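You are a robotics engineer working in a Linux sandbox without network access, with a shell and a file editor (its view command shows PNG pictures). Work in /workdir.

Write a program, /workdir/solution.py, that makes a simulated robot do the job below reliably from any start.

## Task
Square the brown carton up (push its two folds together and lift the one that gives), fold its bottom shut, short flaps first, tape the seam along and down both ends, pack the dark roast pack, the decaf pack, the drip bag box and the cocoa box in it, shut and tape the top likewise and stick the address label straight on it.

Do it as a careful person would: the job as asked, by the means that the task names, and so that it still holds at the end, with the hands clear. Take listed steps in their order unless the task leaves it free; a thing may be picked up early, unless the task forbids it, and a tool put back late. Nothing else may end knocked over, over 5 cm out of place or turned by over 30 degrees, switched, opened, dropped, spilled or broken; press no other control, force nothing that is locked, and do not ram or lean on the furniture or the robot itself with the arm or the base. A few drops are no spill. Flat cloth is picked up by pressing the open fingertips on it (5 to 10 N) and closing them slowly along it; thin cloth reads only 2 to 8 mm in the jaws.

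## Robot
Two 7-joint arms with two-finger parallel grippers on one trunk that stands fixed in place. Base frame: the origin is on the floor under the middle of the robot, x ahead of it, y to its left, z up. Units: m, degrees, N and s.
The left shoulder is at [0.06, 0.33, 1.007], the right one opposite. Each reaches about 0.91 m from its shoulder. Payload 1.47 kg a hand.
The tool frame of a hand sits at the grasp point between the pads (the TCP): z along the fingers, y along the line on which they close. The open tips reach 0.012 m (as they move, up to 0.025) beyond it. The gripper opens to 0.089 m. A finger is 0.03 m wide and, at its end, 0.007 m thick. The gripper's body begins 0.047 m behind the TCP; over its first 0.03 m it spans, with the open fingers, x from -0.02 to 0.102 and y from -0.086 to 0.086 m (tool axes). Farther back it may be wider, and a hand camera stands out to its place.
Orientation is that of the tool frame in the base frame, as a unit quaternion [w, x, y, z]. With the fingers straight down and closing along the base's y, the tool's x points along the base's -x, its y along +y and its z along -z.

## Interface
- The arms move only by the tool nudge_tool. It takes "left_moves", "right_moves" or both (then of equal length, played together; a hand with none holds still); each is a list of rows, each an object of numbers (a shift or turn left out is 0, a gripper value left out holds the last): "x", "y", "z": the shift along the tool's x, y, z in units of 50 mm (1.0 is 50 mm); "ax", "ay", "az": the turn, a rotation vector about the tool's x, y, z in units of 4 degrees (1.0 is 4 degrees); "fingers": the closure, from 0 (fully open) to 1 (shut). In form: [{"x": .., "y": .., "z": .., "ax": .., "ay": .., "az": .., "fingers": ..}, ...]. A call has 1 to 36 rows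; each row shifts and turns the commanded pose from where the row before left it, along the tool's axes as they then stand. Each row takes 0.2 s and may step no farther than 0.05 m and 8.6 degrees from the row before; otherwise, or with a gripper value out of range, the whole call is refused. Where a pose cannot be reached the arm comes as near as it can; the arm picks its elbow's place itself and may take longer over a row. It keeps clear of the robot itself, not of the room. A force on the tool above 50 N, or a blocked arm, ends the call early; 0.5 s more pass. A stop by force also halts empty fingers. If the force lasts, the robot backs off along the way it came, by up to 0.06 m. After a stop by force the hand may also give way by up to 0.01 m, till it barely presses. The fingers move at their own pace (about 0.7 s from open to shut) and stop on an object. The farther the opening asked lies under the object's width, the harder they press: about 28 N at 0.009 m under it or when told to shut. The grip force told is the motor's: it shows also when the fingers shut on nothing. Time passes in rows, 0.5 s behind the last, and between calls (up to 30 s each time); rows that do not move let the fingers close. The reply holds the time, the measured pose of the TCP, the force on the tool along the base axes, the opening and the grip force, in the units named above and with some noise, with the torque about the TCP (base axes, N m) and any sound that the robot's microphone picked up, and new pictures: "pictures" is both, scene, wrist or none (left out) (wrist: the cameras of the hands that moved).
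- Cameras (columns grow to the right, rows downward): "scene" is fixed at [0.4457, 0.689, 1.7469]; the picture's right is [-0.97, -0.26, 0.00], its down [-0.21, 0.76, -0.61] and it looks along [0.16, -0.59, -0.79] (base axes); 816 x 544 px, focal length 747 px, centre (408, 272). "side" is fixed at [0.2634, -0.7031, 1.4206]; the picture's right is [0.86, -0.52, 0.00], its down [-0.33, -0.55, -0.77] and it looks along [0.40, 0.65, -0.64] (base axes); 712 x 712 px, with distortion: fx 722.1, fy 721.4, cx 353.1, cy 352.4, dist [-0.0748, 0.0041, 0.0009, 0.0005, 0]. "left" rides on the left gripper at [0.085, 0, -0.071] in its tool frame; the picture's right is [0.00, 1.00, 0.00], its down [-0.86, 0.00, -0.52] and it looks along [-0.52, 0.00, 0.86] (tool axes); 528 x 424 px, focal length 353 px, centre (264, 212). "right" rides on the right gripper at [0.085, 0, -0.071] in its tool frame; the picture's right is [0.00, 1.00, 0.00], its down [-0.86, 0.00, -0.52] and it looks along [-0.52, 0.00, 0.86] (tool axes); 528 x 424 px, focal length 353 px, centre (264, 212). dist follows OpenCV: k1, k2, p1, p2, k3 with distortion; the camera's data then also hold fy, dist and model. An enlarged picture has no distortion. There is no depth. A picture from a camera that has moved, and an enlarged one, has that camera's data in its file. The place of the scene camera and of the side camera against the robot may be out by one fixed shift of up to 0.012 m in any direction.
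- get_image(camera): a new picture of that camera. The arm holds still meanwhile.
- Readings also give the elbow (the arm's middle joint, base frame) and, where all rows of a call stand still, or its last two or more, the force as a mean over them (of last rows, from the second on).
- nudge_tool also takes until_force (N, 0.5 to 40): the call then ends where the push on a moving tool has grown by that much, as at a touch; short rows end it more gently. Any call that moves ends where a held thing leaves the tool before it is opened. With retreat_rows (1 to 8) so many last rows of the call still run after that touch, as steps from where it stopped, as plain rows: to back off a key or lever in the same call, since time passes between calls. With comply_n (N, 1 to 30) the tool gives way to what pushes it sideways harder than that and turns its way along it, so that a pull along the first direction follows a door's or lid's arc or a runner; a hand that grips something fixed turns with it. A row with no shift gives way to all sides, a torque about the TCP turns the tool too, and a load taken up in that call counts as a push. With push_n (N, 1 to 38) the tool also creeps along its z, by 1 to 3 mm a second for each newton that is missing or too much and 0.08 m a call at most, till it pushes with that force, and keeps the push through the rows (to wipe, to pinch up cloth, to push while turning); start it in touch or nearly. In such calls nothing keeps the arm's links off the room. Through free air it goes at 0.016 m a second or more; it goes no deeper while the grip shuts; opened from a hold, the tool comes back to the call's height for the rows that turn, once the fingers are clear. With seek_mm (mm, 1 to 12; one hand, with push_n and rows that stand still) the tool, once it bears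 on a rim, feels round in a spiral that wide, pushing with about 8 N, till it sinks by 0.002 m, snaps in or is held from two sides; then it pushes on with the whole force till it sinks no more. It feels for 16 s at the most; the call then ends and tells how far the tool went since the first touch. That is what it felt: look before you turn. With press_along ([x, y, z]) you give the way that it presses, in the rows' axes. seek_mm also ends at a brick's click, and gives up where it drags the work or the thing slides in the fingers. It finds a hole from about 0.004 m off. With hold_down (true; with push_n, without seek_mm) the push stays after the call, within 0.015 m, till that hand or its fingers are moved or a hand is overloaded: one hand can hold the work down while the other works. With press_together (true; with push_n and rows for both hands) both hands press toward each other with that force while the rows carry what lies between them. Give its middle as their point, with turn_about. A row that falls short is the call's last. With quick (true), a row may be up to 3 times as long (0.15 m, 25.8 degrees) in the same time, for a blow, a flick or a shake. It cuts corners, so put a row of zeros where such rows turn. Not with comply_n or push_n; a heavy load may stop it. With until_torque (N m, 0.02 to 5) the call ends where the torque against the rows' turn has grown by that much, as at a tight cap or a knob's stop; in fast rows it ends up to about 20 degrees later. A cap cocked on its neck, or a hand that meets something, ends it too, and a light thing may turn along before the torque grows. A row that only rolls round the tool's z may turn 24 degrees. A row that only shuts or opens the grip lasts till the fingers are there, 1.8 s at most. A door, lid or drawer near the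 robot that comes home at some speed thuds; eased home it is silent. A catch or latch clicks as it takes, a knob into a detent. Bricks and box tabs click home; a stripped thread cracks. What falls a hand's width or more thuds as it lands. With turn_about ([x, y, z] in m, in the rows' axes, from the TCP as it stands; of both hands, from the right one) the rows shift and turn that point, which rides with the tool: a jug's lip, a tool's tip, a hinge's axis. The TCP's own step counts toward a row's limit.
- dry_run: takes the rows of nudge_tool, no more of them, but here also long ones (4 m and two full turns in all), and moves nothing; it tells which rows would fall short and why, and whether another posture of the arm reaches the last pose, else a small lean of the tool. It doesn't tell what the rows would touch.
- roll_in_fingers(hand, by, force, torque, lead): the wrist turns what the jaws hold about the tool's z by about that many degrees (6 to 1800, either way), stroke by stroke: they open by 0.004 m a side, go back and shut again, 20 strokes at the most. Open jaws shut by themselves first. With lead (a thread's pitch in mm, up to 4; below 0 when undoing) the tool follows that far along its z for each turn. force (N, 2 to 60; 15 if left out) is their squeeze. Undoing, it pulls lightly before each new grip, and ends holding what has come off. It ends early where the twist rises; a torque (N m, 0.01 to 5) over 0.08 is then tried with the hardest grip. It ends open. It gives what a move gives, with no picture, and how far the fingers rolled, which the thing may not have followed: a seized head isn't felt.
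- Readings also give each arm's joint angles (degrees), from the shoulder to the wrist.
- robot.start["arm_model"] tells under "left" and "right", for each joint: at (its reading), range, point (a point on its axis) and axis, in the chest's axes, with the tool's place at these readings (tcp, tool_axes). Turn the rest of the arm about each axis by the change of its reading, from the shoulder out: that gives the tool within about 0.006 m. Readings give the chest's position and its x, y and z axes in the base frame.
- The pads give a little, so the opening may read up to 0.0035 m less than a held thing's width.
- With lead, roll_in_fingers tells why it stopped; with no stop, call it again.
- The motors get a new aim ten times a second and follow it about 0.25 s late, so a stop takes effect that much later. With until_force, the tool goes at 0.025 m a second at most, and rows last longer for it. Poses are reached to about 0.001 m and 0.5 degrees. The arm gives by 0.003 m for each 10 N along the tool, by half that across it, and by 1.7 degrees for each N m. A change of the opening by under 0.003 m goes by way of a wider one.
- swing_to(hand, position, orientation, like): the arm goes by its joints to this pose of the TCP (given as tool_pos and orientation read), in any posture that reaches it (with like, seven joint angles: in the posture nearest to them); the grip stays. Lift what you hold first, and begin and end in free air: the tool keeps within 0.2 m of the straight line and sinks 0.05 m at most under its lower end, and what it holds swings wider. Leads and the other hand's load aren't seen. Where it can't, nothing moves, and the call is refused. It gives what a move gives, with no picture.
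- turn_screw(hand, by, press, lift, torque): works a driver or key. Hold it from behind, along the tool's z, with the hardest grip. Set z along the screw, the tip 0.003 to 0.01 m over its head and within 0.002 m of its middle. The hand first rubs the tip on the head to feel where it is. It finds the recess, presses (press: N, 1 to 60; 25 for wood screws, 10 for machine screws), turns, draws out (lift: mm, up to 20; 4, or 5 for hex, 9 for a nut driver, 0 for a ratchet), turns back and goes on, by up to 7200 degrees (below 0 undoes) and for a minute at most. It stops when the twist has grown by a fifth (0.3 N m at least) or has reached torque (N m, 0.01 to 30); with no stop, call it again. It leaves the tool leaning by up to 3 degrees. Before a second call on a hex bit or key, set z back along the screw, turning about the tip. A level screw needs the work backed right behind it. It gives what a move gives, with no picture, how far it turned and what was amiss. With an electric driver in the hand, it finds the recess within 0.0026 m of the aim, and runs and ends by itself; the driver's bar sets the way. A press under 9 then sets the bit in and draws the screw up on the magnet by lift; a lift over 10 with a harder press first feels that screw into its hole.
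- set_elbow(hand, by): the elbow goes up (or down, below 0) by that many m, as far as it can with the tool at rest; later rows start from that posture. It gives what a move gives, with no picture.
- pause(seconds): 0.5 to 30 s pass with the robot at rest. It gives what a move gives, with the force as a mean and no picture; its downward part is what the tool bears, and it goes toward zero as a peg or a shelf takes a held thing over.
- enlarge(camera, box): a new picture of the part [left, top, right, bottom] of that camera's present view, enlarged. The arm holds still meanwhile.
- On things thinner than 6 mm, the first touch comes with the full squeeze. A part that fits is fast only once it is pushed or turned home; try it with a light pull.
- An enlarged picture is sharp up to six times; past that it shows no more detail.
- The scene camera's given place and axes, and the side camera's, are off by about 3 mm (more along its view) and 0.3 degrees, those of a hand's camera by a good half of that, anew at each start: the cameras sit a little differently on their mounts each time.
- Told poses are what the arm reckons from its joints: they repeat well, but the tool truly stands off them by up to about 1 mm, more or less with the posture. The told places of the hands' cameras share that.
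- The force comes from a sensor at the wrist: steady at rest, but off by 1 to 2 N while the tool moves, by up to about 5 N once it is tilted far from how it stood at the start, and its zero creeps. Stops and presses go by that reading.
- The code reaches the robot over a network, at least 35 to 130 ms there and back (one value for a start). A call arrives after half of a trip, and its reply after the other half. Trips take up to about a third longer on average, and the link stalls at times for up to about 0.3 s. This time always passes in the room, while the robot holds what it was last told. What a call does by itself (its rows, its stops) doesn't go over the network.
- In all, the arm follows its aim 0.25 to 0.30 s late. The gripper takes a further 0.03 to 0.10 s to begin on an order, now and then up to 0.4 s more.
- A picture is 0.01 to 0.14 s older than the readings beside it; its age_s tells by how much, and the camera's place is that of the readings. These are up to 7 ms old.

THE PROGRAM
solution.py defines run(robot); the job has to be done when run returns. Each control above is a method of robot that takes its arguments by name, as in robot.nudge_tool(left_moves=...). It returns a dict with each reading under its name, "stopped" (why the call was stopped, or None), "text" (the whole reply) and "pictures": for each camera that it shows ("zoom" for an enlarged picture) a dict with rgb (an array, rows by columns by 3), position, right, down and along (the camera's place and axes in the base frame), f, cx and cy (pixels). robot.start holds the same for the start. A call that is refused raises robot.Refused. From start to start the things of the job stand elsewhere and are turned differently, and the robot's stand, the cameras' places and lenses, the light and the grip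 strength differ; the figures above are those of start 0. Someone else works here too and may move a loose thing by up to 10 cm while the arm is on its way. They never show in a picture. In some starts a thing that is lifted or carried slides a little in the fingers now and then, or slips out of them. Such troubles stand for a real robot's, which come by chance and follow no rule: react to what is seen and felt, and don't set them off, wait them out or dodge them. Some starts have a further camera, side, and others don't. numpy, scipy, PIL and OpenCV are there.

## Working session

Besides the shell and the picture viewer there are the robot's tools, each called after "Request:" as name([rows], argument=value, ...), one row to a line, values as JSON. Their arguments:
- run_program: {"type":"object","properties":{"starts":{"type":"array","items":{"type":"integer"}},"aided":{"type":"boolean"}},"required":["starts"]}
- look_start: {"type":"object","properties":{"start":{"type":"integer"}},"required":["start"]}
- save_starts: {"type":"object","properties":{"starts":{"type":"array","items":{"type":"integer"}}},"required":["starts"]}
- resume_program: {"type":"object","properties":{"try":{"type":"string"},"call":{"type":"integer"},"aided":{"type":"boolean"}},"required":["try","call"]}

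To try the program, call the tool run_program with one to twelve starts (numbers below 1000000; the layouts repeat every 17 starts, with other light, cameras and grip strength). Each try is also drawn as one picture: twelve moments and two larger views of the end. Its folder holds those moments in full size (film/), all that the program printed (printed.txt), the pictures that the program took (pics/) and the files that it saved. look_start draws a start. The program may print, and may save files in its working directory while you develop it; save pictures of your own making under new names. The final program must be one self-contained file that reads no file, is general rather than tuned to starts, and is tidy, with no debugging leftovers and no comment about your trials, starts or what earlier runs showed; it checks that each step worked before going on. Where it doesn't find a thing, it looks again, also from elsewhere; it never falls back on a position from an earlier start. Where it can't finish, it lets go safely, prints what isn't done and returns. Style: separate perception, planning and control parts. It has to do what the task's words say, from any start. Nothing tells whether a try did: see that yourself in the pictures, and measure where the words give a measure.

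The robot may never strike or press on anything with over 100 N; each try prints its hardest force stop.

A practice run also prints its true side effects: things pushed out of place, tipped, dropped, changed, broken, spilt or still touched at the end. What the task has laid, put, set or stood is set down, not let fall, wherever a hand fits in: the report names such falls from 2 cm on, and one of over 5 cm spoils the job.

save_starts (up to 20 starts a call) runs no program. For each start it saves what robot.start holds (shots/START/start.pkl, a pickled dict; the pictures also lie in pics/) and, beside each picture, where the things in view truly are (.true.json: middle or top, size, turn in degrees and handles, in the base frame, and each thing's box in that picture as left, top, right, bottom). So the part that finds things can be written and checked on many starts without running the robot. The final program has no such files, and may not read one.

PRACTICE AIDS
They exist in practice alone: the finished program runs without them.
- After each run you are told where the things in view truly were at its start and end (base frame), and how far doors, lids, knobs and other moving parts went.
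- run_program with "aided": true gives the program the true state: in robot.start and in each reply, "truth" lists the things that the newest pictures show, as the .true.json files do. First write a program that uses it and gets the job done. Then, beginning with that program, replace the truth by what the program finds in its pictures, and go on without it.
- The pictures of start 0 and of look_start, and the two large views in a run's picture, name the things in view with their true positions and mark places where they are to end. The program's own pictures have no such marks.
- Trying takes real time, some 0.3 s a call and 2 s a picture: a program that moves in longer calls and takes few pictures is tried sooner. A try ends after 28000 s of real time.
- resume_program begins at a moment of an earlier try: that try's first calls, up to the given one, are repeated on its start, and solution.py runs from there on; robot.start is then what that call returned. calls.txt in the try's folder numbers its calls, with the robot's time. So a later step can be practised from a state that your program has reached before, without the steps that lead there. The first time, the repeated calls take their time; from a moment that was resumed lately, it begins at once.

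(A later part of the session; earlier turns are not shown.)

```bash
cd /workdir; sed -n 1,548p solution.py
```

```text
"""Erect a carton, tape its bottom, pack four goods in it, tape its top and label it.

The parts, in order: measures and geometry, perception, planning, control, looking, and the job.
Lengths are in metres, angles in degrees, forces in newtons, and places in the base frame.
"""
import math
import re
from contextlib import suppress
from copy import copy
from functools import partial
from itertools import product

import cv2
import numpy as np
from scipy.optimize import least_squares
from scipy.spatial.transform import Rotation

# ----------------------------------------------------------------------------------------------
# Measures and geometry
# ----------------------------------------------------------------------------------------------
X, Y, Z = np.eye(3)
SIGNS = np.array([[i, j, k] for i in (-1, 1) for j in (-1, 1) for k in (-1, 1)])
RING = np.array([[-1, -1, 0], [1, -1, 0], [1, 1, 0], [-1, 1, 0]])
HANDS = ('left', 'right')
SIDE = {'left': 1, 'right': -1}
TABLE, TABLE_EDGE = 0.74, 0.49

LONG, SHORT, FLAP, CARD = 0.22, 0.19, 0.095, 0.0035     # inner wall lengths, flap depth, thickness
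LONG_HINGE, SHORT_HINGE = 0.056, 0.052                  # heights of the flaps' creases over mid-wall
END, FLANK = LONG / 2 + CARD, SHORT / 2 + CARD          # outer faces, from the carton's middle
LID, RIM = LONG_HINGE + CARD / 2, LONG_HINGE + FLAP     # a shut and an open end, from the middle

GOODS = {'dark roast pack': (0.100, 0.055, 0.044), 'decaf pack': (0.100, 0.055, 0.044),
         'drip bag box': (0.085, 0.055, 0.040), 'cocoa box': (0.075, 0.050, 0.042)}
LABEL_LENGTH, LABEL_WIDTH, FEEDER_TOP = 0.110, 0.092, 0.815

# The gun's frame lies in the axis of its roll: x toward the nose, z up as it lies.
GUN_GRIP = np.array([-0.079, -0.026, 0.006])
GUN_ROLLER = np.array([0.106, -0.059, 0.001])
GUN_MIDDLE, ROLLER_RADIUS = TABLE + 0.029, 0.012

FULL_WIDTH, TIP = 0.0888, 0.0245                        # open jaws; shut fingertips beyond the TCP
TIP_CORNERS = np.array([[i * x, j * y, z] for x, y, z in ((0.016, 0.006, TIP), (0.008, 0.013, 0.015))
                        for i in (-1, 1) for j in (-1, 1)])
CAMERA_POINT = np.array([0.085, 0.0, -0.071])           # a hand's camera, in the tool frame
CAMERA_AXES = np.array([[0.0, 1.0, 0.0], [-0.855, 0.0, -0.519], [-0.519, 0.0, 0.855]]).T


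class Trouble(Exception):
    """A step did not go as it should."""


class OutOfReach(Trouble):
    """An arm has fallen short of its pose."""


class GivenUp(Exception):
    """More tries at a step are of no use."""


def cos(degrees):
    return math.cos(math.radians(degrees))


def sin(degrees):
    return math.sin(math.radians(degrees))


def unit(v):
    return np.asarray(v, float) / np.linalg.norm(v)


def wrap(degrees, period=360):
    return (degrees + period / 2) % period - period / 2


def heading(azimuth):
    return np.array([cos(azimuth), sin(azimuth), 0.0])


def azimuth_of(v):
    return math.degrees(math.atan2(v[1], v[0]))


def rot(axis, degrees):
    return Rotation.from_rotvec(unit(axis) * math.radians(degrees)).as_matrix()


def frame(z, x):
    """The axes (as columns) with this z and with x as near as can be to the one given."""
    z = unit(z)
    x = unit(x - z * (x @ z))
    return np.column_stack([x, np.cross(z, x), z])


def ramp(value, *knots):
    """The piecewise straight function through the (input, output) knots."""
    return float(np.interp(value, *zip(*knots)))


def sweep(start, end, step):
    """Values after start up to end, no farther apart than step."""
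    return np.linspace(start, end, 1 + max(1, math.ceil(abs(end - start) / step)))[1:]


def tip_length(width):
    """How far the fingertips reach beyond the TCP at this opening."""
    return TIP + 0.070 * width - 2.364 * width ** 2


class Place:
    """Where a thing is: a point of it and its axes, turned by yaw, pitched about y, rolled about x."""

    def __init__(self, point, yaw, pitch=0.0, roll=0.0):
        self.point, self.yaw, self.pitch, self.roll = np.array(point, float), float(yaw), float(pitch), roll
        self.axes = Rotation.from_euler('ZYX', (yaw, pitch, roll), degrees=True).as_matrix()
        self.x, self.y, self.z = self.axes.T

    def at(self, x=0.0, y=0.0, z=0.0):
        return self.point + self.axes @ (x, y, z)

    def lifted(self, height):
        return Place(self.point + height * Z, self.yaw, self.pitch)

    def gap_to(self, other):
        return float(np.linalg.norm((self.point - other.point)[:2]))


class Block(Place):
    """A box round a place, of this length, width and height."""

    def __init__(self, point, yaw, size):
        super().__init__(point, yaw)
        self.size = np.array(size, float)
        self.top = self.point[2] + self.size[2] / 2

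    @classmethod
    def standing(cls, point, yaw, size):
        return cls((point[0], point[1], TABLE + size[2] / 2), yaw, size)

    def moved(self, shift):
        return Block(self.point + shift, self.yaw, self.size)

    def corners(self):
        return self.point + (SIGNS * self.size / 2) @ self.axes.T

    def outline(self):
        """Points round its foot."""
        edges = np.concatenate([np.linspace(a, b, 8, endpoint=False) for a, b in zip(RING, np.roll(RING, -1, 0))])
        return self.point * (1, 1, 0) + (edges * self.size / 2) @ self.axes.T + (TABLE + 0.003) * Z

    def distance(self, points):
        """How far the nearest of the points stays from it."""
        return float((np.abs((points - self.point) @ self.axes) - self.size / 2).max(-1).min())

    def clearance(self, other):
        return min(self.distance(other.outline()), other.distance(self.outline()))


# ----------------------------------------------------------------------------------------------
# Perception: things are found by colour, and placed by fitting the outline of a model of them
# ----------------------------------------------------------------------------------------------
# Each colour: its hue, how far the hue may be off, and the least and the most saturation.
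COLOURS = {'card': (32, 8, 0.27, 0.62), 'tape': (29, 7, 0.58, 1.0), 'carton': (31, 8, 0.27, 1.0),
           'red': (3, 13, 0.2, 1.0), 'green': (136, 32, 0.16, 1.0), 'blue': (217, 16, 0.3, 1.0),
           'yellow': (42, 5.5, 0.52, 1.0), 'gun': (13, 23, 0.56, 1.0)}
GOOD_COLOURS = dict(zip(GOODS, ('red', 'green', 'blue', 'yellow')))


class View:
    """A picture from a hand's camera. Grey is how the table looks to that camera."""

    def __init__(self, picture, width, grey=None):
        self.eye, self.focal = np.array(picture['position']), picture['f']
        self.axes = np.column_stack([picture[name] for name in ('right', 'down', 'along')])
        self.centre = np.array([picture['cx'], picture['cy']]) - 0.5
        rgb = cv2.GaussianBlur(np.asarray(picture['rgb'], np.float32), (0, 0), 0.8)
        self.clear = self._past_fingers(rgb.shape[:2], width)
        self.grey = self._table_grey(rgb) if grey is None else grey
        self.rgb = (rgb / self.grey).astype(np.float32)
        self.hue, self.saturation, self.value = cv2.split(cv2.cvtColor(self.rgb, cv2.COLOR_RGB2HSV))
        self.shares = {}

    def _past_fingers(self, shape, width):
        clear = np.ones(shape, np.uint8)
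        outline = [(-0.002, tip_length(width) + 0.003), (0.016, tip_length(width) + 0.003), (0.032, -0.012),
                   (0.05, -0.045), (-0.012, -0.045)]
        for side in (-1, 1):
            points = [(x, side * (width / 2 + y), z) for x in (-0.02, 0.02) for y, z in outline]
            rays = (points - CAMERA_POINT) @ CAMERA_AXES
            pixels = rays[:, :2] / rays[:, 2:] * self.focal + self.centre
            cv2.fillConvexPoly(clear, cv2.convexHull(pixels.astype(np.int32)), 0)
        return clear

    def _table_grey(self, rgb):
        spots = [(x, y, TABLE) for x in np.linspace(0.52, 0.84, 17) for y in np.linspace(-0.6, 0.55, 58)]
        pixels = self.project(np.array(spots))
        colours = self.sample(rgb, pixels[self.shows(pixels)])
        return np.median(colours[np.ptp(colours, axis=1) < 0.27 * colours.max(1)], 0)

    def without(self, points):
        """The view but for the part that a convex thing with these corners hides."""
        view = copy(self)
        view.clear = cv2.fillConvexPoly(self.clear.copy(), cv2.convexHull(self.project(points).astype(np.int32)), 0)
        return view

    def project(self, points):
        rays = (points - self.eye) @ self.axes
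        return rays[..., :2] / np.maximum(rays[..., 2:], 0.01) * self.focal + self.centre

    def on_plane(self, pixels, height):
        rays = np.column_stack([(pixels - self.centre) / self.focal, np.ones(len(pixels))]) @ self.axes.T
        return self.eye + rays * (height - self.eye[2]) / np.minimum(rays[:, 2:], -0.01)

    @staticmethod
    def sample(image, pixels):
        shape = pixels.shape[:-1] + image.shape[2:]
        if not pixels.size:
            return np.zeros(shape)
        maps = pixels.astype(np.float32).reshape(len(pixels), -1, 2)
        return cv2.remap(image, maps, None, cv2.INTER_LINEAR).reshape(shape)

    def shows(self, pixels):
        return self.sample(self.clear, pixels) > 0

    def share(self, colour):
        """How much each pixel is of this colour, from 0 to 1."""
        if colour not in self.shares:
            if colour == 'white':
                margins = [(self.value - 1.4) / 0.5, (0.2 - self.saturation) / 0.1]
            else:
                hue, spread, least, most = COLOURS[colour]
                margins = [(1 - np.abs(wrap(self.hue - hue)) / spread) * 2, (self.saturation - least) / 0.14,
                           (most + 0.05 - self.saturation) / 0.1, (self.value - 0.1) / 0.1]
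            self.shares[colour] = (np.clip(np.min(margins, 0) + 0.5, 0, 1) * self.clear).astype(np.float32)
        return self.shares[colour]

    def cover(self, colour, points):
        """The share of this colour at those of the points that the view shows."""
        pixels = self.project(np.array(points))
        return self.sample(self.share(colour), pixels[self.shows(pixels)])

    def patches(self, colour, height, least, most, thinnest=1):
        """The patches of a colour over the table, each as points at this height, that have an
        area between least and most; the largest come first. Thinnest is in pixels."""
        mask = cv2.morphologyEx((self.share(colour) > 0.5).astype(np.uint8), cv2.MORPH_CLOSE, np.ones((3, 3), np.uint8))
        mask = cv2.morphologyEx(mask, cv2.MORPH_OPEN, np.ones((thinnest, thinnest), np.uint8))
        found = []
        for contour in cv2.findContours(mask, cv2.RETR_EXTERNAL, cv2.CHAIN_APPROX_SIMPLE)[0]:
            if len(contour) > 3:
                points = self.on_plane(cv2.convexHull(contour)[:, 0], height)
                area, (x, y, _) = cv2.contourArea(points[:, :2].astype(np.float32)), points.mean(0)
                if least < area < most and 0.42 < x < 1.02 and abs(y) < 0.76:
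                    found.append((area, points))
        return [points for _, points in sorted(found, key=lambda patch: -patch[0])[:4]]


def bounds(points):
    """The middle, and the azimuth of the long side, of the least rectangle round level points."""
    middle, (first, second), angle = cv2.minAreaRect((points[:, :2] * 1000).astype(np.float32))
    return middle[0] / 1000, middle[1] / 1000, angle + (90 if second > first else 0)


def outline_samples(view, solids):
    """Spots along the common outline of convex solids: the weights that make each of them from
    the solids' corners, and the outward normals in the picture."""
    corners = view.project(np.concatenate(solids))
    firsts = np.cumsum([0] + [len(solid) for solid in solids])
    hulls = [first + cv2.convexHull(corners[first:last].astype(np.float32), returnPoints=False)[:, 0]
             for first, last in zip(firsts, firsts[1:])]
    edges = [(corners[hull], np.roll(corners[hull], -1, 0) - corners[hull]) for hull in hulls]
    outward = [along[:, ::-1] * (1, -1) / (1e-9 + np.linalg.norm(along, axis=1)[:, None]) for _, along in edges]
    weights, normals, identity = [], [], np.eye(len(corners))
    spacing = max(3, np.ptp(np.clip(corners, 0, 530), axis=0).max() / 40)
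    for hull, (_, along), out in zip(hulls, edges, outward):
        for start, end, length, normal in zip(hull, np.roll(hull, -1), np.linalg.norm(along, axis=1), out):
            count = min(100, round(length / spacing))
            t = (np.arange(count)[:, None] + 0.5) / max(count, 1)
            weights.append((1 - t) * identity[start] + t * identity[end])
            normals.append(np.tile(normal, (count, 1)))
    weights, normals = np.concatenate(weights), np.concatenate(normals)
    pixels = view.project(weights @ np.concatenate(solids))
    keep = view.shows(pixels + 4 * normals) & view.shows(pixels - 4 * normals)
    for (starts, _), out in zip(edges, outward):
        for beyond in (1.5, 4):
            keep &= ((pixels + beyond * normals) @ out.T - (starts * out).sum(1)).max(1) > 0
    return weights[keep], normals[keep], pixels[keep]


def edge_offsets(view, colour, pixels, normals, reach):
    """How far along each normal the colour ends, and whether it clearly does."""
    steps = np.arange(-reach - 3, reach + 4)
    lines = pixels[:, None] + steps[:, None] * normals[:, None]
    share, rgb = view.sample(view.share(colour), lines), np.sqrt(view.sample(view.rgb, lines))
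    fall = (share[:, :-6] + share[:, 1:-5] - share[:, 5:-1] - share[:, 6:]) / 2
    change = np.linalg.norm(rgb[:, 2:] - rgb[:, :-2], axis=2)
    strength = np.maximum(fall, 0) * np.sqrt(change[:, 2:-2]) * view.shows(lines[:, 6:])
    rows, best = np.arange(len(pixels)), (strength / (1 + (steps[3:-3] / reach) ** 2 / 2)).argmax(1)
    before, peak, after = (change[rows, best + k] for k in (1, 2, 3))
    fine = np.clip((after - before) / np.maximum(2 * (2 * peak - before - after), 1e-3), -1, 1)
    return best - reach + fine, (fall[rows, best] > 0.35) & (strength[rows, best] > 0)


def fit_outline(views, colour, model, start, slack, reaches=(10, 5, 3)):
    """Move the model's values from start until its outline follows the colour's edge; slack is how
    far each may be off. Gives the values and the share of the outline that is borne out."""
    start, slack = np.array(start, float), np.array(slack, float)
    values, change, support = start, np.zeros(len(start)), 0.0
    for reach in reaches:
        marks, count = [], 0
        for view in views:
            weights, normals, pixels = outline_samples(view, model(values))
            count += len(pixels)
            if len(pixels):
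                offsets, clear = edge_offsets(view, colour, pixels, normals, reach)
                marks.append((view, weights[clear], normals[clear], (pixels + offsets[:, None] * normals)[clear]))
        if sum(len(mark[1]) for mark in marks) < 20:
            return values, 0.0

        def misses(scaled):
            moved = np.concatenate(model(start + scaled * slack))
            return np.concatenate([((view.project(weights @ moved) - edges) * normals).sum(1)
                                   for view, weights, normals, edges in marks] + [scaled])

        fit = least_squares(misses, change, loss='cauchy', f_scale=reach / 3, max_nfev=10)
        values, change = start + fit.x * slack, fit.x
        corners = np.concatenate(model(values))
        allowed = np.concatenate([1.0 + 0.0025 * view.focal / np.linalg.norm(weights @ corners - view.eye, axis=1)
                                  for view, weights, _, _ in marks])
        support = float((np.abs(fit.fun[:-len(start)]) < allowed).sum() / count)
    return values, support


def best_fit(fits, least):
    """The values of the best of several fits, or None if even that is poor."""
    values, support = max(fits, key=lambda fit: fit[1], default=(None, 0))
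    return values if support > least else None


PLACE_SLACK = (0.05, 0.05, 40)


def find_block(views, colour, size, height, starts, rounding=0.0):
    def model(values):
        return [Block((*values[:2], height), values[2], np.subtract(size, rounding)).corners()]

    fits = [fit_outline(views, colour, model, start, PLACE_SLACK) for start in starts]
    return [(Block((*values[:2], height), values[2], size), support) for values, support in fits]


def flat_solids(values):
    """The flat carton: its walls, the flaps on its left and the thicker ones on its right."""
    flat = Place((*values[:2], TABLE), values[2])
    return [Block(flat.at(0, y, z), flat.yaw, size).corners()
            for y, z, size in ((-0.0015, 0.004, (2 * LONG_HINGE, 0.411, 0.006)), (0.0997, 0.004, (0.301, 0.199, 0.006)),
                               (-0.0967, 0.008, (0.302, 0.213, 0.008)))]


def find_flat(views):
    patches = [patch for view in views for patch in view.patches('card', TABLE + 0.008, 0.02, 0.2, 21)
               if patch[:, 0].mean() > TABLE_EDGE and abs(patch[:, 1].mean()) < 0.5]
    if not patches:
        return None
    starts = [bounds(points) for points in [np.concatenate(patches)] + patches]
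    values = best_fit([fit_outline(views, 'card', flat_solids, (x, y, wrap(yaw, 90)), PLACE_SLACK)
                       for x, y, yaw in starts], 0.6)
    return None if values is None else Block.standing(values, values[2], (2 * RIM, LONG + SHORT + CARD, 0.012))


def find_good(views, name, near=None, floors=(TABLE,)):
    """The good, on whichever face it lies; most likely it is as expected or on its broad face."""
    colour, (length, width, height) = GOOD_COLOURS[name], GOODS[name]
    rounding = (0.0035, 0.0025, 0.001) if 'pack' in name else 0.001
    starts = [bounds(patch) for view in views for patch in view.patches(colour, floors[0] + 0.03, 0.0015, 0.03)]
    starts = [(x, y, yaw + turn) for x, y, yaw in starts for turn in (0, 60, 120)]
    guesses = [] if near is None else [(near.size, near.point[2], [(*near.point[:2], near.yaw)], 0.15)]
    for size, bonus in (((length, width, height), 0.1), ((length, height, width), 0), ((height, width, length), 0)):
        guesses += [(size, floor + size[2] / 2, starts, bonus) for floor in floors]
    fits = []
    for *guess, bonus in guesses:
        if best_fit(fits, 0.87) is None:
            fits += [(good, support + bonus) for good, support in find_block(views, colour, *guess, rounding)]
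    return best_fit(fits, 0.65)


def find_label(views, height=FEEDER_TOP):
    """The label, lying level at this height; its x points away from the robot."""
    starts = [bounds(patch) for view in views for patch in view.patches('white', height, 0.007, 0.014)]
    label = best_fit(find_block(views, 'white', (LABEL_LENGTH, LABEL_WIDTH, 0.0004), height, starts), 0.6)
    return None if label is None else Place(label.point, wrap(label.yaw, 180))


DISC = np.array([heading(azimuth) for azimuth in range(0, 360, 15)])
GUN_HANDLE = Block((-0.124, GUN_GRIP[1], 0), 0, (0.128, 0.02, 0.03))


def gun_solids(values):
    """The red parts of a gun that lies on its side plate: the hub of its roll and its handle."""
    gun = Place((*values[:2], GUN_MIDDLE), values[2])
    return [0.0376 * DISC + gun.at(-0.0018, 0.0011, 0.028), gun.point + GUN_HANDLE.corners() @ gun.axes.T]


def find_gun(views, near=None):
    starts = [] if near is None else [(*near.point[:2], near.yaw)]
    for view in views:
        for patch in view.patches('red', GUN_MIDDLE + 0.028, 0.003, 0.006):
            places = [Place((*bounds(patch)[:2], GUN_MIDDLE + 0.015), yaw) for yaw in range(-180, 180, 6)]
            handles = [[place.at(x, GUN_GRIP[1]) for x in sweep(-0.06, -0.18, 0.01)] for place in places]
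            gun = places[np.argmax([view.cover('red', handle).sum() for handle in handles])]
            starts.append((*gun.point[:2], gun.yaw))
    values = best_fit([fit_outline(views, 'red', gun_solids, start, PLACE_SLACK) for start in starts], 0.6)
    return None if values is None else Place((*values[:2], GUN_MIDDLE), values[2])


# How the gun can come to rest: the height of its roll's middle, its pitch and its roll.
GUN_RESTS = ((0.029, 0, 0), (0.027, 0, 180), (0.054, -21, -90), (0.054, 50, -90), (0.058, -7, 90))
GUN_PARTS = [np.concatenate([middle + radius * DISC + side * 0.024 * Z for side in (-1, 1)])
             for middle, radius in ((0 * X, 0.054), (GUN_ROLLER, ROLLER_RADIUS))] + [GUN_HANDLE.corners()]
PLATE_CORNERS = np.array([(x, y, -0.028) for x, y in ((-0.074, 0.018), (0.033, 0.015), (0.118, -0.06), (-0.074, -0.04))])


def find_fallen_gun(views, near=None):
    """The gun however it lies, from its roll, its roller and its handle."""
    def model(values):
        gun = Place(values[:3], *values[3:])
        return [gun.point + part @ gun.axes.T for part in GUN_PARTS]

    def handle_seen(gun):
        return sum(view.cover('red', [gun.at(x, GUN_GRIP[1]) for x in sweep(-0.08, -0.18, 0.01)]).sum() for view in views)

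    def fit(start):
        slack = 0.05, 0.05, 0.01, 40, 8, 8
        values, _ = fit_outline(views, 'gun', model, start, slack, (24, 12))
        gun = Place(values[:3], *values[3:])
        plate = gun.point + PLATE_CORNERS @ gun.axes.T
        past_plate = [view.without(plate) if (view.eye - plate[0]) @ gun.z < 0 else view for view in views]
        return fit_outline(past_plate, 'gun', model, values, slack, (8, 5, 3))

    starts = [] if near is None else [(*near.point, near.yaw, near.pitch, near.roll)]
    for height, *turns in GUN_RESTS:
        rolls = [bounds(patch)[:2] for view in views for patch in view.patches('gun', TABLE + height, 0.002, 0.04, 11)]
        tries = [(x, y, TABLE + height, yaw, *turns) for x, y in rolls for yaw in range(-180, 180, 8)]
        starts += sorted(tries, key=lambda values: -handle_seen(Place(values[:3], *values[3:])))[:4]
    values = best_fit(map(fit, starts), 0.55)
    return None if values is None else Place(values[:3], *values[3:])


class Shape:
    """A state of the carton: the height of its middle, the angle of its lower flaps, and those of
    the upper ones (the left long, the right long and both short flaps)."""

    SLACK = {0: 2, 51: 8, 90: 0}        # how far a flap that is open, sprung back or shut may be off

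    def __init__(self, middle, lower, left, right, short, lying=False):
        self.middle, self.lower, self.lying = TABLE + middle, lower, lying
        self.upper = left, right, short, short
        self.slack = [self.SLACK[angle] for angle in self.upper]

    def solids(self, values):
        x, y, yaw, skew = values[:4]
        if self.lying:
            short, axis = heading(yaw + 90), -heading(yaw)
            long = Z * cos(skew) - short * sin(skew)
        else:
            long, short, axis = heading(yaw), heading(yaw + 90 + skew), Z
        middle = np.array([x, y, self.middle])
        solids = [middle + SIGNS @ (long * END, short * FLANK, axis * LONG_HINGE)]
        walls = [(side * out, along * (length / 2 - 0.002), side * out * (across + CARD) / 2, hinge)
                 for out, along, length, across, hinge in ((short, long, LONG, SHORT, LONG_HINGE),
                                                           (long, short, SHORT, LONG, SHORT_HINGE)) for side in (1, -1)]
        for up, angles in ((axis, values[4:]), (-axis, [self.lower] * 4)):
            for (out, half, wall, hinge), angle in zip(walls, angles):
                flap = (up * cos(angle) - out * sin(angle)) * FLAP / 2
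                face = (up * sin(angle) + out * cos(angle)) * CARD / 2
                solids.append(middle + wall + up * hinge + flap + SIGNS @ (half, flap, face))
        return solids


class Opening:
    """The bottom or the top of the carton: the shapes that it goes through while it faces up."""

    def __init__(self, name, middle, lower):
        self.name = name
        self.open, self.half_folded = Shape(middle, lower, 0, 0, 0), Shape(middle, lower, 0, 51, 90)
        self.folded, self.shut = Shape(middle, lower, 51, 51, 90), Shape(middle, lower, 90, 90, 90)


TUBE = Shape(END, 0, 0, 0, 0, lying=True)
BOTTOM, TOP = Opening('bottom', RIM, 0), Opening('top', LID, 90)


class Carton(Place):
    """The carton as seen: skew is how far its walls are off square, and flaps holds the angle of
    the upper long flap on each hand's side."""

    def __init__(self, shape, values):
        super().__init__((*values[:2], shape.middle), values[2], -90 if shape.lying else 0)
        self.shape, self.skew, self.flaps = shape, values[3], dict(zip(HANDS, values[4:]))


def find_carton(views, guesses):
    """The carton, from guesses (shape, place) of which the first is the likeliest."""
    fits = []
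    for shift in [0 * X] + [0.07 * heading(azimuth) for azimuth in range(0, 360, 60)]:
        for rank, (shape, near) in enumerate(guesses):
            start, slack = (*(near.point + shift)[:2], near.yaw, 0, *shape.upper), (0.05, 0.05, 20, 10, *shape.slack)
            values, support = fit_outline(views, 'carton', shape.solids, start, slack, (30, 16, 8, 4, 3))
            fits.append((Carton(shape, values), support - 0.08 * (rank > 0)))
        if best_fit(fits, 0.78) is not None:
            break
    return best_fit(fits, 0.55)


CLEAR_TAPE, FAINT_TAPE = 0.2, 0.025      # least contrasts of tape, and of tape seen under glare


def strip_contrast(view, start, end, across):
    """How much a strip differs in tint from the card on both sides of it, in its poorest third."""
    def tint(offset):
        logs = np.log(view.sample(view.rgb, view.project(np.linspace(start, end, 24) + offset * across)) + 0.02)
        return (logs - logs.mean(1, keepdims=True)).reshape(3, 8, 3).mean(1)

    card = (tint(-0.045) + tint(0.045)) / 2
    return min(np.linalg.norm(tint(offset) - card, axis=1).min() for offset in (-0.008, 0.008))


def tape_on_seam(box, view):
    return strip_contrast(view, box.at(-0.1, 0, LID), box.at(0.1, 0, LID), box.y)


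def tape_on_leg(box, view, end, up=1):
    """The contrast of tape on an end wall, next to its upper or lower edge."""
    return strip_contrast(view, box.at(end * END, 0, up * (LID - 0.014)), box.at(end * END, 0, up * (LID - 0.036)), box.y)


# ----------------------------------------------------------------------------------------------
# Planning: poses (point, axes) of the hands and paths made of them
# ----------------------------------------------------------------------------------------------
# The carton is worked on with its seam aslant: so the gun meets both end walls nearly head-on,
# within reach of the right arm, and the left arm stays out of its way.
WORK_YAW = -42.0
WORK_PLAY = 0.035, 8                    # how far and by how much of a turn it may stand off
START_LEG, END_LEG = 0.048, 0.042       # how far down the end walls the roller goes
SHOULDERS = {hand: np.array([0.06, 0.33 * SIDE[hand], 1.007]) for hand in HANDS}
READY_POSTURE = [0.0, -33.0, 0.0, 135.0, 0.0, 58.0, 0.0]        # joint angles of either arm
ELBOW_OUT_POSTURE = [-35.0, 40.0, 45.0, 80.0, 80.0, 35.0, 100.0]   # of the right arm, before taping
```

```bash
cd /workdir; sed -n 812,890p solution.py; sed -n 1156,1500p solution.py
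```

```text
GUN_OPENING = 0.055
GUN_WAYPOINT = np.array([0.65, -0.40, 1.09]), leaning(-115, 40, -10)
GUN_RETURN = np.array([0.66, -0.38, 1.12]), leaning(-125, 48, -10)

# The gun is straightened where the right TCP gets to this place, with its side plate on the left fingertips.
STRAIGHT = Place((0.635, -0.19, 1.22), 70)
GUN_HANGING = STRAIGHT.at(-0.15), frame(STRAIGHT.x, -Z)
GUN_STOP = touching(STRAIGHT.at(GUN_MIDDLE + GUN_GRIP[2] - TABLE, 0.012, -0.10), STRAIGHT.x, frame(heading(-85), X))


def gun_grasp(gun, height=0.0):
    """The hand round the gun's handle, leant toward its tail as far as the reach needs."""
    poses = [(gun.at(*GUN_GRIP) + TIP * (cos(tilt) - 1) * Z / 2, leaning(gun.yaw + 180, tilt, gun.yaw))
             for tilt in range(0, 36, 3)]
    grasp = next((pose for pose in poses if stretch('right', shifted(pose, 0.02 * Z)) < 0.987), poses[-1])
    poses = [shifted(grasp, height * Z - back * gun.x) for back in np.linspace(0, height, 11)]
    return next((pose for pose in poses if stretch('right', pose) < 0.987), poses[-1])


def gun_lifted(gun):
    return shifted(gun_grasp(gun, 0.2), -0.05 * gun.x)


class Track:
    """The right hand's poses that lead the gun's roller up one end wall, along the seam and down
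    the other. Depth is how far the roller is aimed into the card; swing leans the gun toward the
    start wall."""

    START_SWING, END_SWING = 62, -72

    def __init__(self, box):
        self.box, self.roller = box, (GUN_ROLLER - GUN_GRIP) * (1, -1, -1)

    def lengthen(self, early):
        """Allow for a roller that has met the start wall sooner than planned."""
        self.roller[0] += early / sin(self.START_SWING)

    def pose(self, x, z, swing):
        axes = self.box.axes @ rot(Y, swing) @ frame(Y, -Z)
        return self.box.at(x, 0, z) - axes @ self.roller, axes

    def above(self):
        return self.pose(0.05, LID + 0.12, 0)

    def before(self):
        return self.pose(END + 0.045, LID + 0.08, 35)

    def after(self):
        return self.pose(-END - 0.06, LID + 0.05, -10)

    def start_wall(self, down, depth):
        return self.pose(END + ROLLER_RADIUS - depth, LID - down, self.START_SWING)

    def top(self, x, depth):
        return self.pose(x, LID + ROLLER_RADIUS - depth, 0)

    def end_wall(self, down, depth, swing=None):
        swing = ramp(down, (0.006, -56), (0.016, self.END_SWING)) if swing is None else swing
        return self.pose(-END - ROLLER_RADIUS + depth, LID - down, swing)

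    def corner(self, side, rise, depth, swing):
        radius = ROLLER_RADIUS + 0.003 - depth
        return self.pose(side * (END - 0.003 + radius * cos(rise)), LID - 0.003 + radius * sin(rise), swing)

    def first_corner(self, wall_depth, top_depth):
        return [self.corner(1, rise, ramp(rise, (0, wall_depth), (30, top_depth)),
                            ramp(rise, (15, self.START_SWING), (90, 10))) for rise in sweep(0, 90, 10)]

    def second_corner(self, top_depth, wall_depth):
        return [self.corner(-1, rise, ramp(rise, (45, wall_depth), (90, top_depth)),
                            ramp(rise, (0, -50), (45, -20), (90, 0))) for rise in sweep(90, 0, 10)]


# The goods: where they may lie, how they are slid aside and how they are picked up

BACK_OF_TABLE = Block.standing((1.08, 0.0), 0, (0.4, 2.0, 0.4))      # where the leaflet stands


def hand_points(pose, width):
# ----------------------------------------------------------------------------------------------
STIFFNESS = 1150.0      # N/m, of a hand that is aimed into something firm


class Arms:
    """Moves the hands along paths given in the base frame and keeps the newest readings."""

    def __init__(self, robot):
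        self.robot, self.readings, self.sounds = robot, robot.start, ''
        self.aim = {hand: self.pose(hand) for hand in HANDS}
        self.carrying = dict.fromkeys(HANDS, False)

    def pose(self, hand):
        w, x, y, z = self.readings[hand + '_orientation']
        return np.array(self.readings[hand + '_tool_pos']), Rotation.from_quat([x, y, z, w]).as_matrix()

    def force(self, hand):
        return np.array(self.readings[hand + '_wrist_force'])

    def squeeze(self, along):
        """The mean push on the two hands from something between them, with the sensors' offsets."""
        return (self.force('left') - self.force('right')) @ along / 2

    def width(self, hand):
        return self.readings[hand + '_width']

    def rebase(self, *hands):
        """Count further moves from the measured pose."""
        for hand in hands or HANDS:
            self.aim[hand] = self.pose(hand)

    def settle(self, *hands):
        """Come to rest in free air and take out the arm's sag and drift."""
        self.wait(0.5)
        self.rebase(*hands)

    def _call(self, control, **arguments):
        try:
            self.readings = getattr(self.robot, control)(**arguments)
        except self.robot.Refused as refusal:
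            raise Trouble('the robot refused a move: %s' % refusal) from refusal
        self.sounds += ' %s' % self.readings.get('heard', '')
        return self.readings

    def _cut_up(self, paths, step, turn):
        """The paths in equal numbers of poses that are each one row apart."""
        poses = {hand: [self.aim[hand]] for hand in paths}
        for goals in zip(*paths.values()):
            legs = {hand: (*poses[hand][-1], goal[0] - poses[hand][-1][0],
                           Rotation.from_matrix(poses[hand][-1][1].T @ goal[1]).as_rotvec())
                    for hand, goal in zip(paths, goals)}
            count = max(max(np.linalg.norm(shift) / step, math.degrees(np.linalg.norm(spin)) / turn)
                        for _, _, shift, spin in legs.values())
            for hand, (point, axes, shift, spin) in legs.items():
                poses[hand] += [(point + t * shift, axes @ Rotation.from_rotvec(t * spin).as_matrix())
                                for t in sweep(0, 1, 1 / max(count - 1e-3, 1))]
        return {hand: poses[hand][1:] for hand in paths}

    @staticmethod
    def _row(before, after):
        shift = before[1].T @ (after[0] - before[0]) / 0.05
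        spin = np.degrees(Rotation.from_matrix(before[1].T @ after[1]).as_rotvec()) / 4
        return dict(zip(('x', 'y', 'z', 'ax', 'ay', 'az'), map(float, (*shift, *spin))))

    def move(self, paths, step=0.04, turn=8.0, widths=None, guard=None):
        """Play paths ({hand: [pose, ...]}) together. With guard, stop and return False where the
        push grows by that force."""
        poses = self._cut_up(paths, step, turn)
        widths = widths or {}
        while any(poses.values()):
            call = {} if guard is None else {'until_force': guard}
            for hand, path in poses.items():
                rows = [self._row(*pair) for pair in zip([self.aim[hand]] + path, path[:36])]
                if hand in widths:
                    rows[0]['fingers'] = closure(widths[hand])
                call[hand + '_moves'] = rows
            stopped = self._call('nudge_tool', **call)['stopped'] or ''
            if any('out of reach' in key for key in self.readings):
                self.rebase(*poses)
                raise OutOfReach('a pose is out of reach')
            if not stopped:
                self.aim.update({hand: path[:36][-1] for hand, path in poses.items()})
                poses = {hand: path[36:] for hand, path in poses.items()}
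                continue
            aims = dict(self.aim)
            self.rebase()
            if 'left the tool' in stopped:
                poses = self._cut_up(self._rest(stopped, poses, aims), step, turn)
            elif guard is not None and 'limit' not in stopped and 'blocked' not in stopped:
                return False
            else:
                raise Trouble('the arm was ' + stopped.split(';')[0])
        return True

    def _rest(self, stopped, poses, aims):
        """A call has stopped because something has left a hand. Where the hand only pressed on it,
        gives the paths to go on with; a stop also slackens the other hand, which is aimed anew."""
        row, hand = re.search(r'row (\d+) \((\w+) hand', stopped).groups()
        if self.carrying[hand]:
            self.carrying[hand] = False
            raise Trouble('it has slipped out of the fingers')
        count = max(map(len, poses.values()))
        return {hand: poses.get(hand, [aims[hand]] * count)[min(int(row), count - 1):] for hand in HANDS}

    def go(self, hand, *path, width=None, **options):
        return self.move({hand: path}, widths=None if width is None else {hand: width}, **options)

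    def go_both(self, *path, **options):
        """Like go, for a path of {hand: pose}."""
        return self.move({hand: [poses[hand] for poses in path] for hand in path[0]}, **options)

    def shift(self, hand, shift, **options):
        return self.go(hand, shifted(self.aim[hand], shift), **options)

    def feel(self, hand, pose_at, normal, depth, deepest, force):
        """Go to ever deeper poses until a face pushes back; gives that depth and the push."""
        free = self.force(hand)
        while depth <= deepest:
            self.go(hand, pose_at(depth), step=0.005)
            push = (self.force(hand) - free) @ normal
            if push > force:
                return depth, push
            depth += 0.003
        raise Trouble('the %s hand has met nothing' % hand)

    def slide(self, hand, press, shift):
        """Draw a thing over the table with the shut fingertips, which touch its top at press."""
        self.go(hand, raised(hand, press, 1.02), shifted(press, 0.03 * Z), width=0)
        self.settle(hand)
        depth, push = self.feel(hand, lambda depth: shifted(press, -depth * Z), Z, -0.002, 0.02, 2.0)
        bearing = shifted(press, -(depth + (6.5 - push) / STIFFNESS) * Z)
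        self.go(hand, bearing, bearing, shifted(bearing, shift), step=0.008)
        self.go(hand, shifted(press, shift + 0.012 * Z), step=0.008)
        self.go(hand, raised(hand, shifted(press, shift), 1.02))

    def set_elbow(self, hand, height):
        self._call('set_elbow', hand=hand, by=float(height - self.readings[hand + '_elbow'][2]))
        self.rebase(hand)

    def grip(self, hand, width):
        self._call('nudge_tool', **{hand + '_moves': [{'fingers': closure(width)}]})
        return self.width(hand)

    def release(self, hand, width):
        self.carrying[hand] = False
        self.grip(hand, width)

    def wait(self, seconds):
        self._call('pause', seconds=seconds)

    def swing(self, hand, pose, angles):
        """Go through free air to a pose, in the posture nearest to these joint angles."""
        x, y, z, w = map(float, Rotation.from_matrix(pose[1]).as_quat())
        self._call('swing_to', hand=hand, position=pose[0].tolist(), orientation=[w, x, y, z], like=angles)
        self.rebase(hand)

    def home(self, *hands):
        """Bring the hands from free air to their ready poses, and unwind the arms there."""
        with suppress(OutOfReach):
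            self.go_both({hand: ready_pose(hand) for hand in hands or HANDS})
        for hand in hands or HANDS:
            self.rebase(hand)
            if np.abs(np.subtract(self.readings[hand + '_joint angles'], READY_POSTURE)).max() > 25:
                self.swing(hand, ready_pose(hand), READY_POSTURE)

    def picture(self, camera):
        try:
            return self.robot.get_image(camera=camera)['pictures'][camera]
        except self.robot.Refused as refusal:
            raise Trouble('there is no picture: %s' % refusal) from refusal


# ----------------------------------------------------------------------------------------------
# Looking: takes the cameras to their viewpoints and keeps what is known of the table
# ----------------------------------------------------------------------------------------------
class Scene:
    def __init__(self, arms):
        self.arms, self.greys = arms, {}
        self.flat = self.box = self.gun = self.label = None
        self.work = self.gun_place = None       # where the carton is worked on, and where the gun belongs
        self.goods, self.hand_for, self.packed = {}, {}, []
        self.views = []

    def view(self, hand):
        view = View(self.arms.picture(hand), self.arms.width(hand), self.greys.get(hand))
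        self.greys[hand] = view.grey
        return view

    def views_from(self, poses):
        self.arms.go_both(poses, widths=dict.fromkeys(poses, FULL_WIDTH))
        self.views = [self.view(hand) for hand in poses]
        return self.views

    def look(self, what, find, *viewpoints):
        """Go to one viewpoint ({hand: pose}) after the other until find sees the thing."""
        for poses in viewpoints:
            found = find(self.views_from(poses))
            if found is not None:
                return found
        raise Trouble('%s cannot be found' % what)

    def see_all(self):
        views = []

        def find(new_views):
            views.extend(new_views)
            found = [find_flat(views), find_gun(views), find_label(views)] + [find_good(views, name) for name in GOODS]
            return None if None in found else found

        self.flat, self.gun, self.label, *goods = self.look('a thing of the job', find, *table_views(*HANDS))
        self.goods = dict(zip(GOODS, goods))
        self.hand_for, self.work = share_out(self.goods), work_place(self.label)

    def see_flat(self):
        self.flat = self.look('the flat carton', find_flat, *table_views(*HANDS, asides=(0.2, 0.3)))
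        return self.flat

    def lies_flat(self, near):
        return find_flat(self.views_from({hand: carton_view(hand, near.point) for hand in HANDS})) is not None

    def see_good(self, name):
        hand = self.hand_for[name]
        self.goods[name] = self.look('the ' + name, lambda views: find_good(views, name),
                                     {hand: close_view(hand, self.goods[name].point)}, *table_views(*HANDS))
        return self.goods[name]

    def gun_is_handy(self):
        """Whether the gun lies on its side plate, in line with where it belongs."""
        with suppress(Trouble):
            self.gun = self.look('the tape gun', find_gun, {'right': close_view('right', self.gun.at(-0.03))},
                                 *table_views('right'))
            return in_lane(self.gun, self.gun_place or self.gun)
        self.gun_place = self.gun_place or self.gun
        return False

    def see_fallen_gun(self):
        """Search the table for the gun, then look closely at it and at the goods that it may have moved."""
        self.arms.home()
        views = self.views_from({'right': table_view('right', 0.35)})[:]

        def find(new_views):
            views.extend(new_views)
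            return find_fallen_gun(views) or find_fallen_gun(new_views)

        rough = self.look('the tape gun', find, *table_views('right', asides=(0.15, 0.5)),
                          *[{'right': close_view('right', point)} for point in HIDING_PLACES], *table_views(*HANDS))
        close = [self.views_from({'right': close_view('right', rough.at(-0.06) + aside * Y)})[0] for aside in (0.05, -0.05)]
        self.arms.home()
        for name, good in self.goods.items():
            if self.hand_for[name] == 'right':
                self.goods[name] = find_good(close, name, good) or find_good(views, name, good) or good
        return find_fallen_gun(close, rough) or rough

    def see_label(self):
        self.label = self.look('the label', find_label, {'left': close_view('left', self.label.point)},
                               *table_views('left'))
        return self.label

    def see_carton(self, *guesses, hands=HANDS):
        """Guesses are (shape, place), the likeliest first."""
        shape, near = guesses[0]
        middle = near.point * (1, 1, 0) + shape.middle * Z
        self.box = self.look('the carton', lambda views: find_carton(views, guesses),
                             {hand: carton_view(hand, middle) for hand in hands}, *table_views(*hands))
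        self.arms.home(*hands)
        return self.box

    def solids(self, but):
        """What stands on the table, but for one good and the carton."""
        return ([good for name, good in self.goods.items() if name != but]
                + gun_blocks(self.gun) + [feeder_block(self.label)])


# ----------------------------------------------------------------------------------------------
# The job
# ----------------------------------------------------------------------------------------------
class Step:
    """A step of the job: act makes one try at it, and done looks whether it has worked."""

    TRIES = 3
    NEEDED = True       # the later steps depend on it
    LOOK_FIRST = False  # most often there is nothing to do

    def __init__(self, scene, text):
        self.scene, self.arms, self.text = scene, scene.arms, text

    def act(self):
        raise NotImplementedError

    def done(self):
        raise NotImplementedError

    def put_back(self):
        """Set down what a hand still carries."""

    def clear_hands(self):
        """Lift both hands clear, empty them and bring them home."""
        arms = self.arms
        arms.rebase()
        for hand in sorted(HANDS, key=lambda hand: -arms.aim[hand][0][2]):
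            with suppress(OutOfReach):
                arms.go(hand, *lifting_clear(hand, arms.aim[hand]), step=0.02)
        if any(arms.carrying.values()):
            self.put_back()
        arms.home()

    def let_go(self):
        """Tells whether the hands have come clear."""
        for _ in range(3):
            try:
                self.clear_hands()
                return True
            except Trouble as trouble:
                print('While letting go: %s.' % trouble)
        return False

    def attempt(self, action):
        """Gives what the action gives; where it runs into trouble, lets go and gives None."""
        try:
            return action()
        except Trouble as trouble:
            print('While %s: %s.' % (self.text, trouble))
            if not self.let_go():
                raise GivenUp('the hands do not come clear') from trouble
            return None

    def check(self):
        for _ in range(2):
            verdict = self.attempt(self.done)
            if verdict is not None:
                return verdict
        raise GivenUp('the check on %s cannot be made' % self.text)

    def carry_out(self):
        if self.LOOK_FIRST and self.check():
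            return
        for _ in range(self.TRIES):
            self.attempt(self.act)
            if self.check():
                return
        raise GivenUp('%s has not worked in %d tries' % (self.text, self.TRIES))


class Survey(Step):
    def act(self):
```

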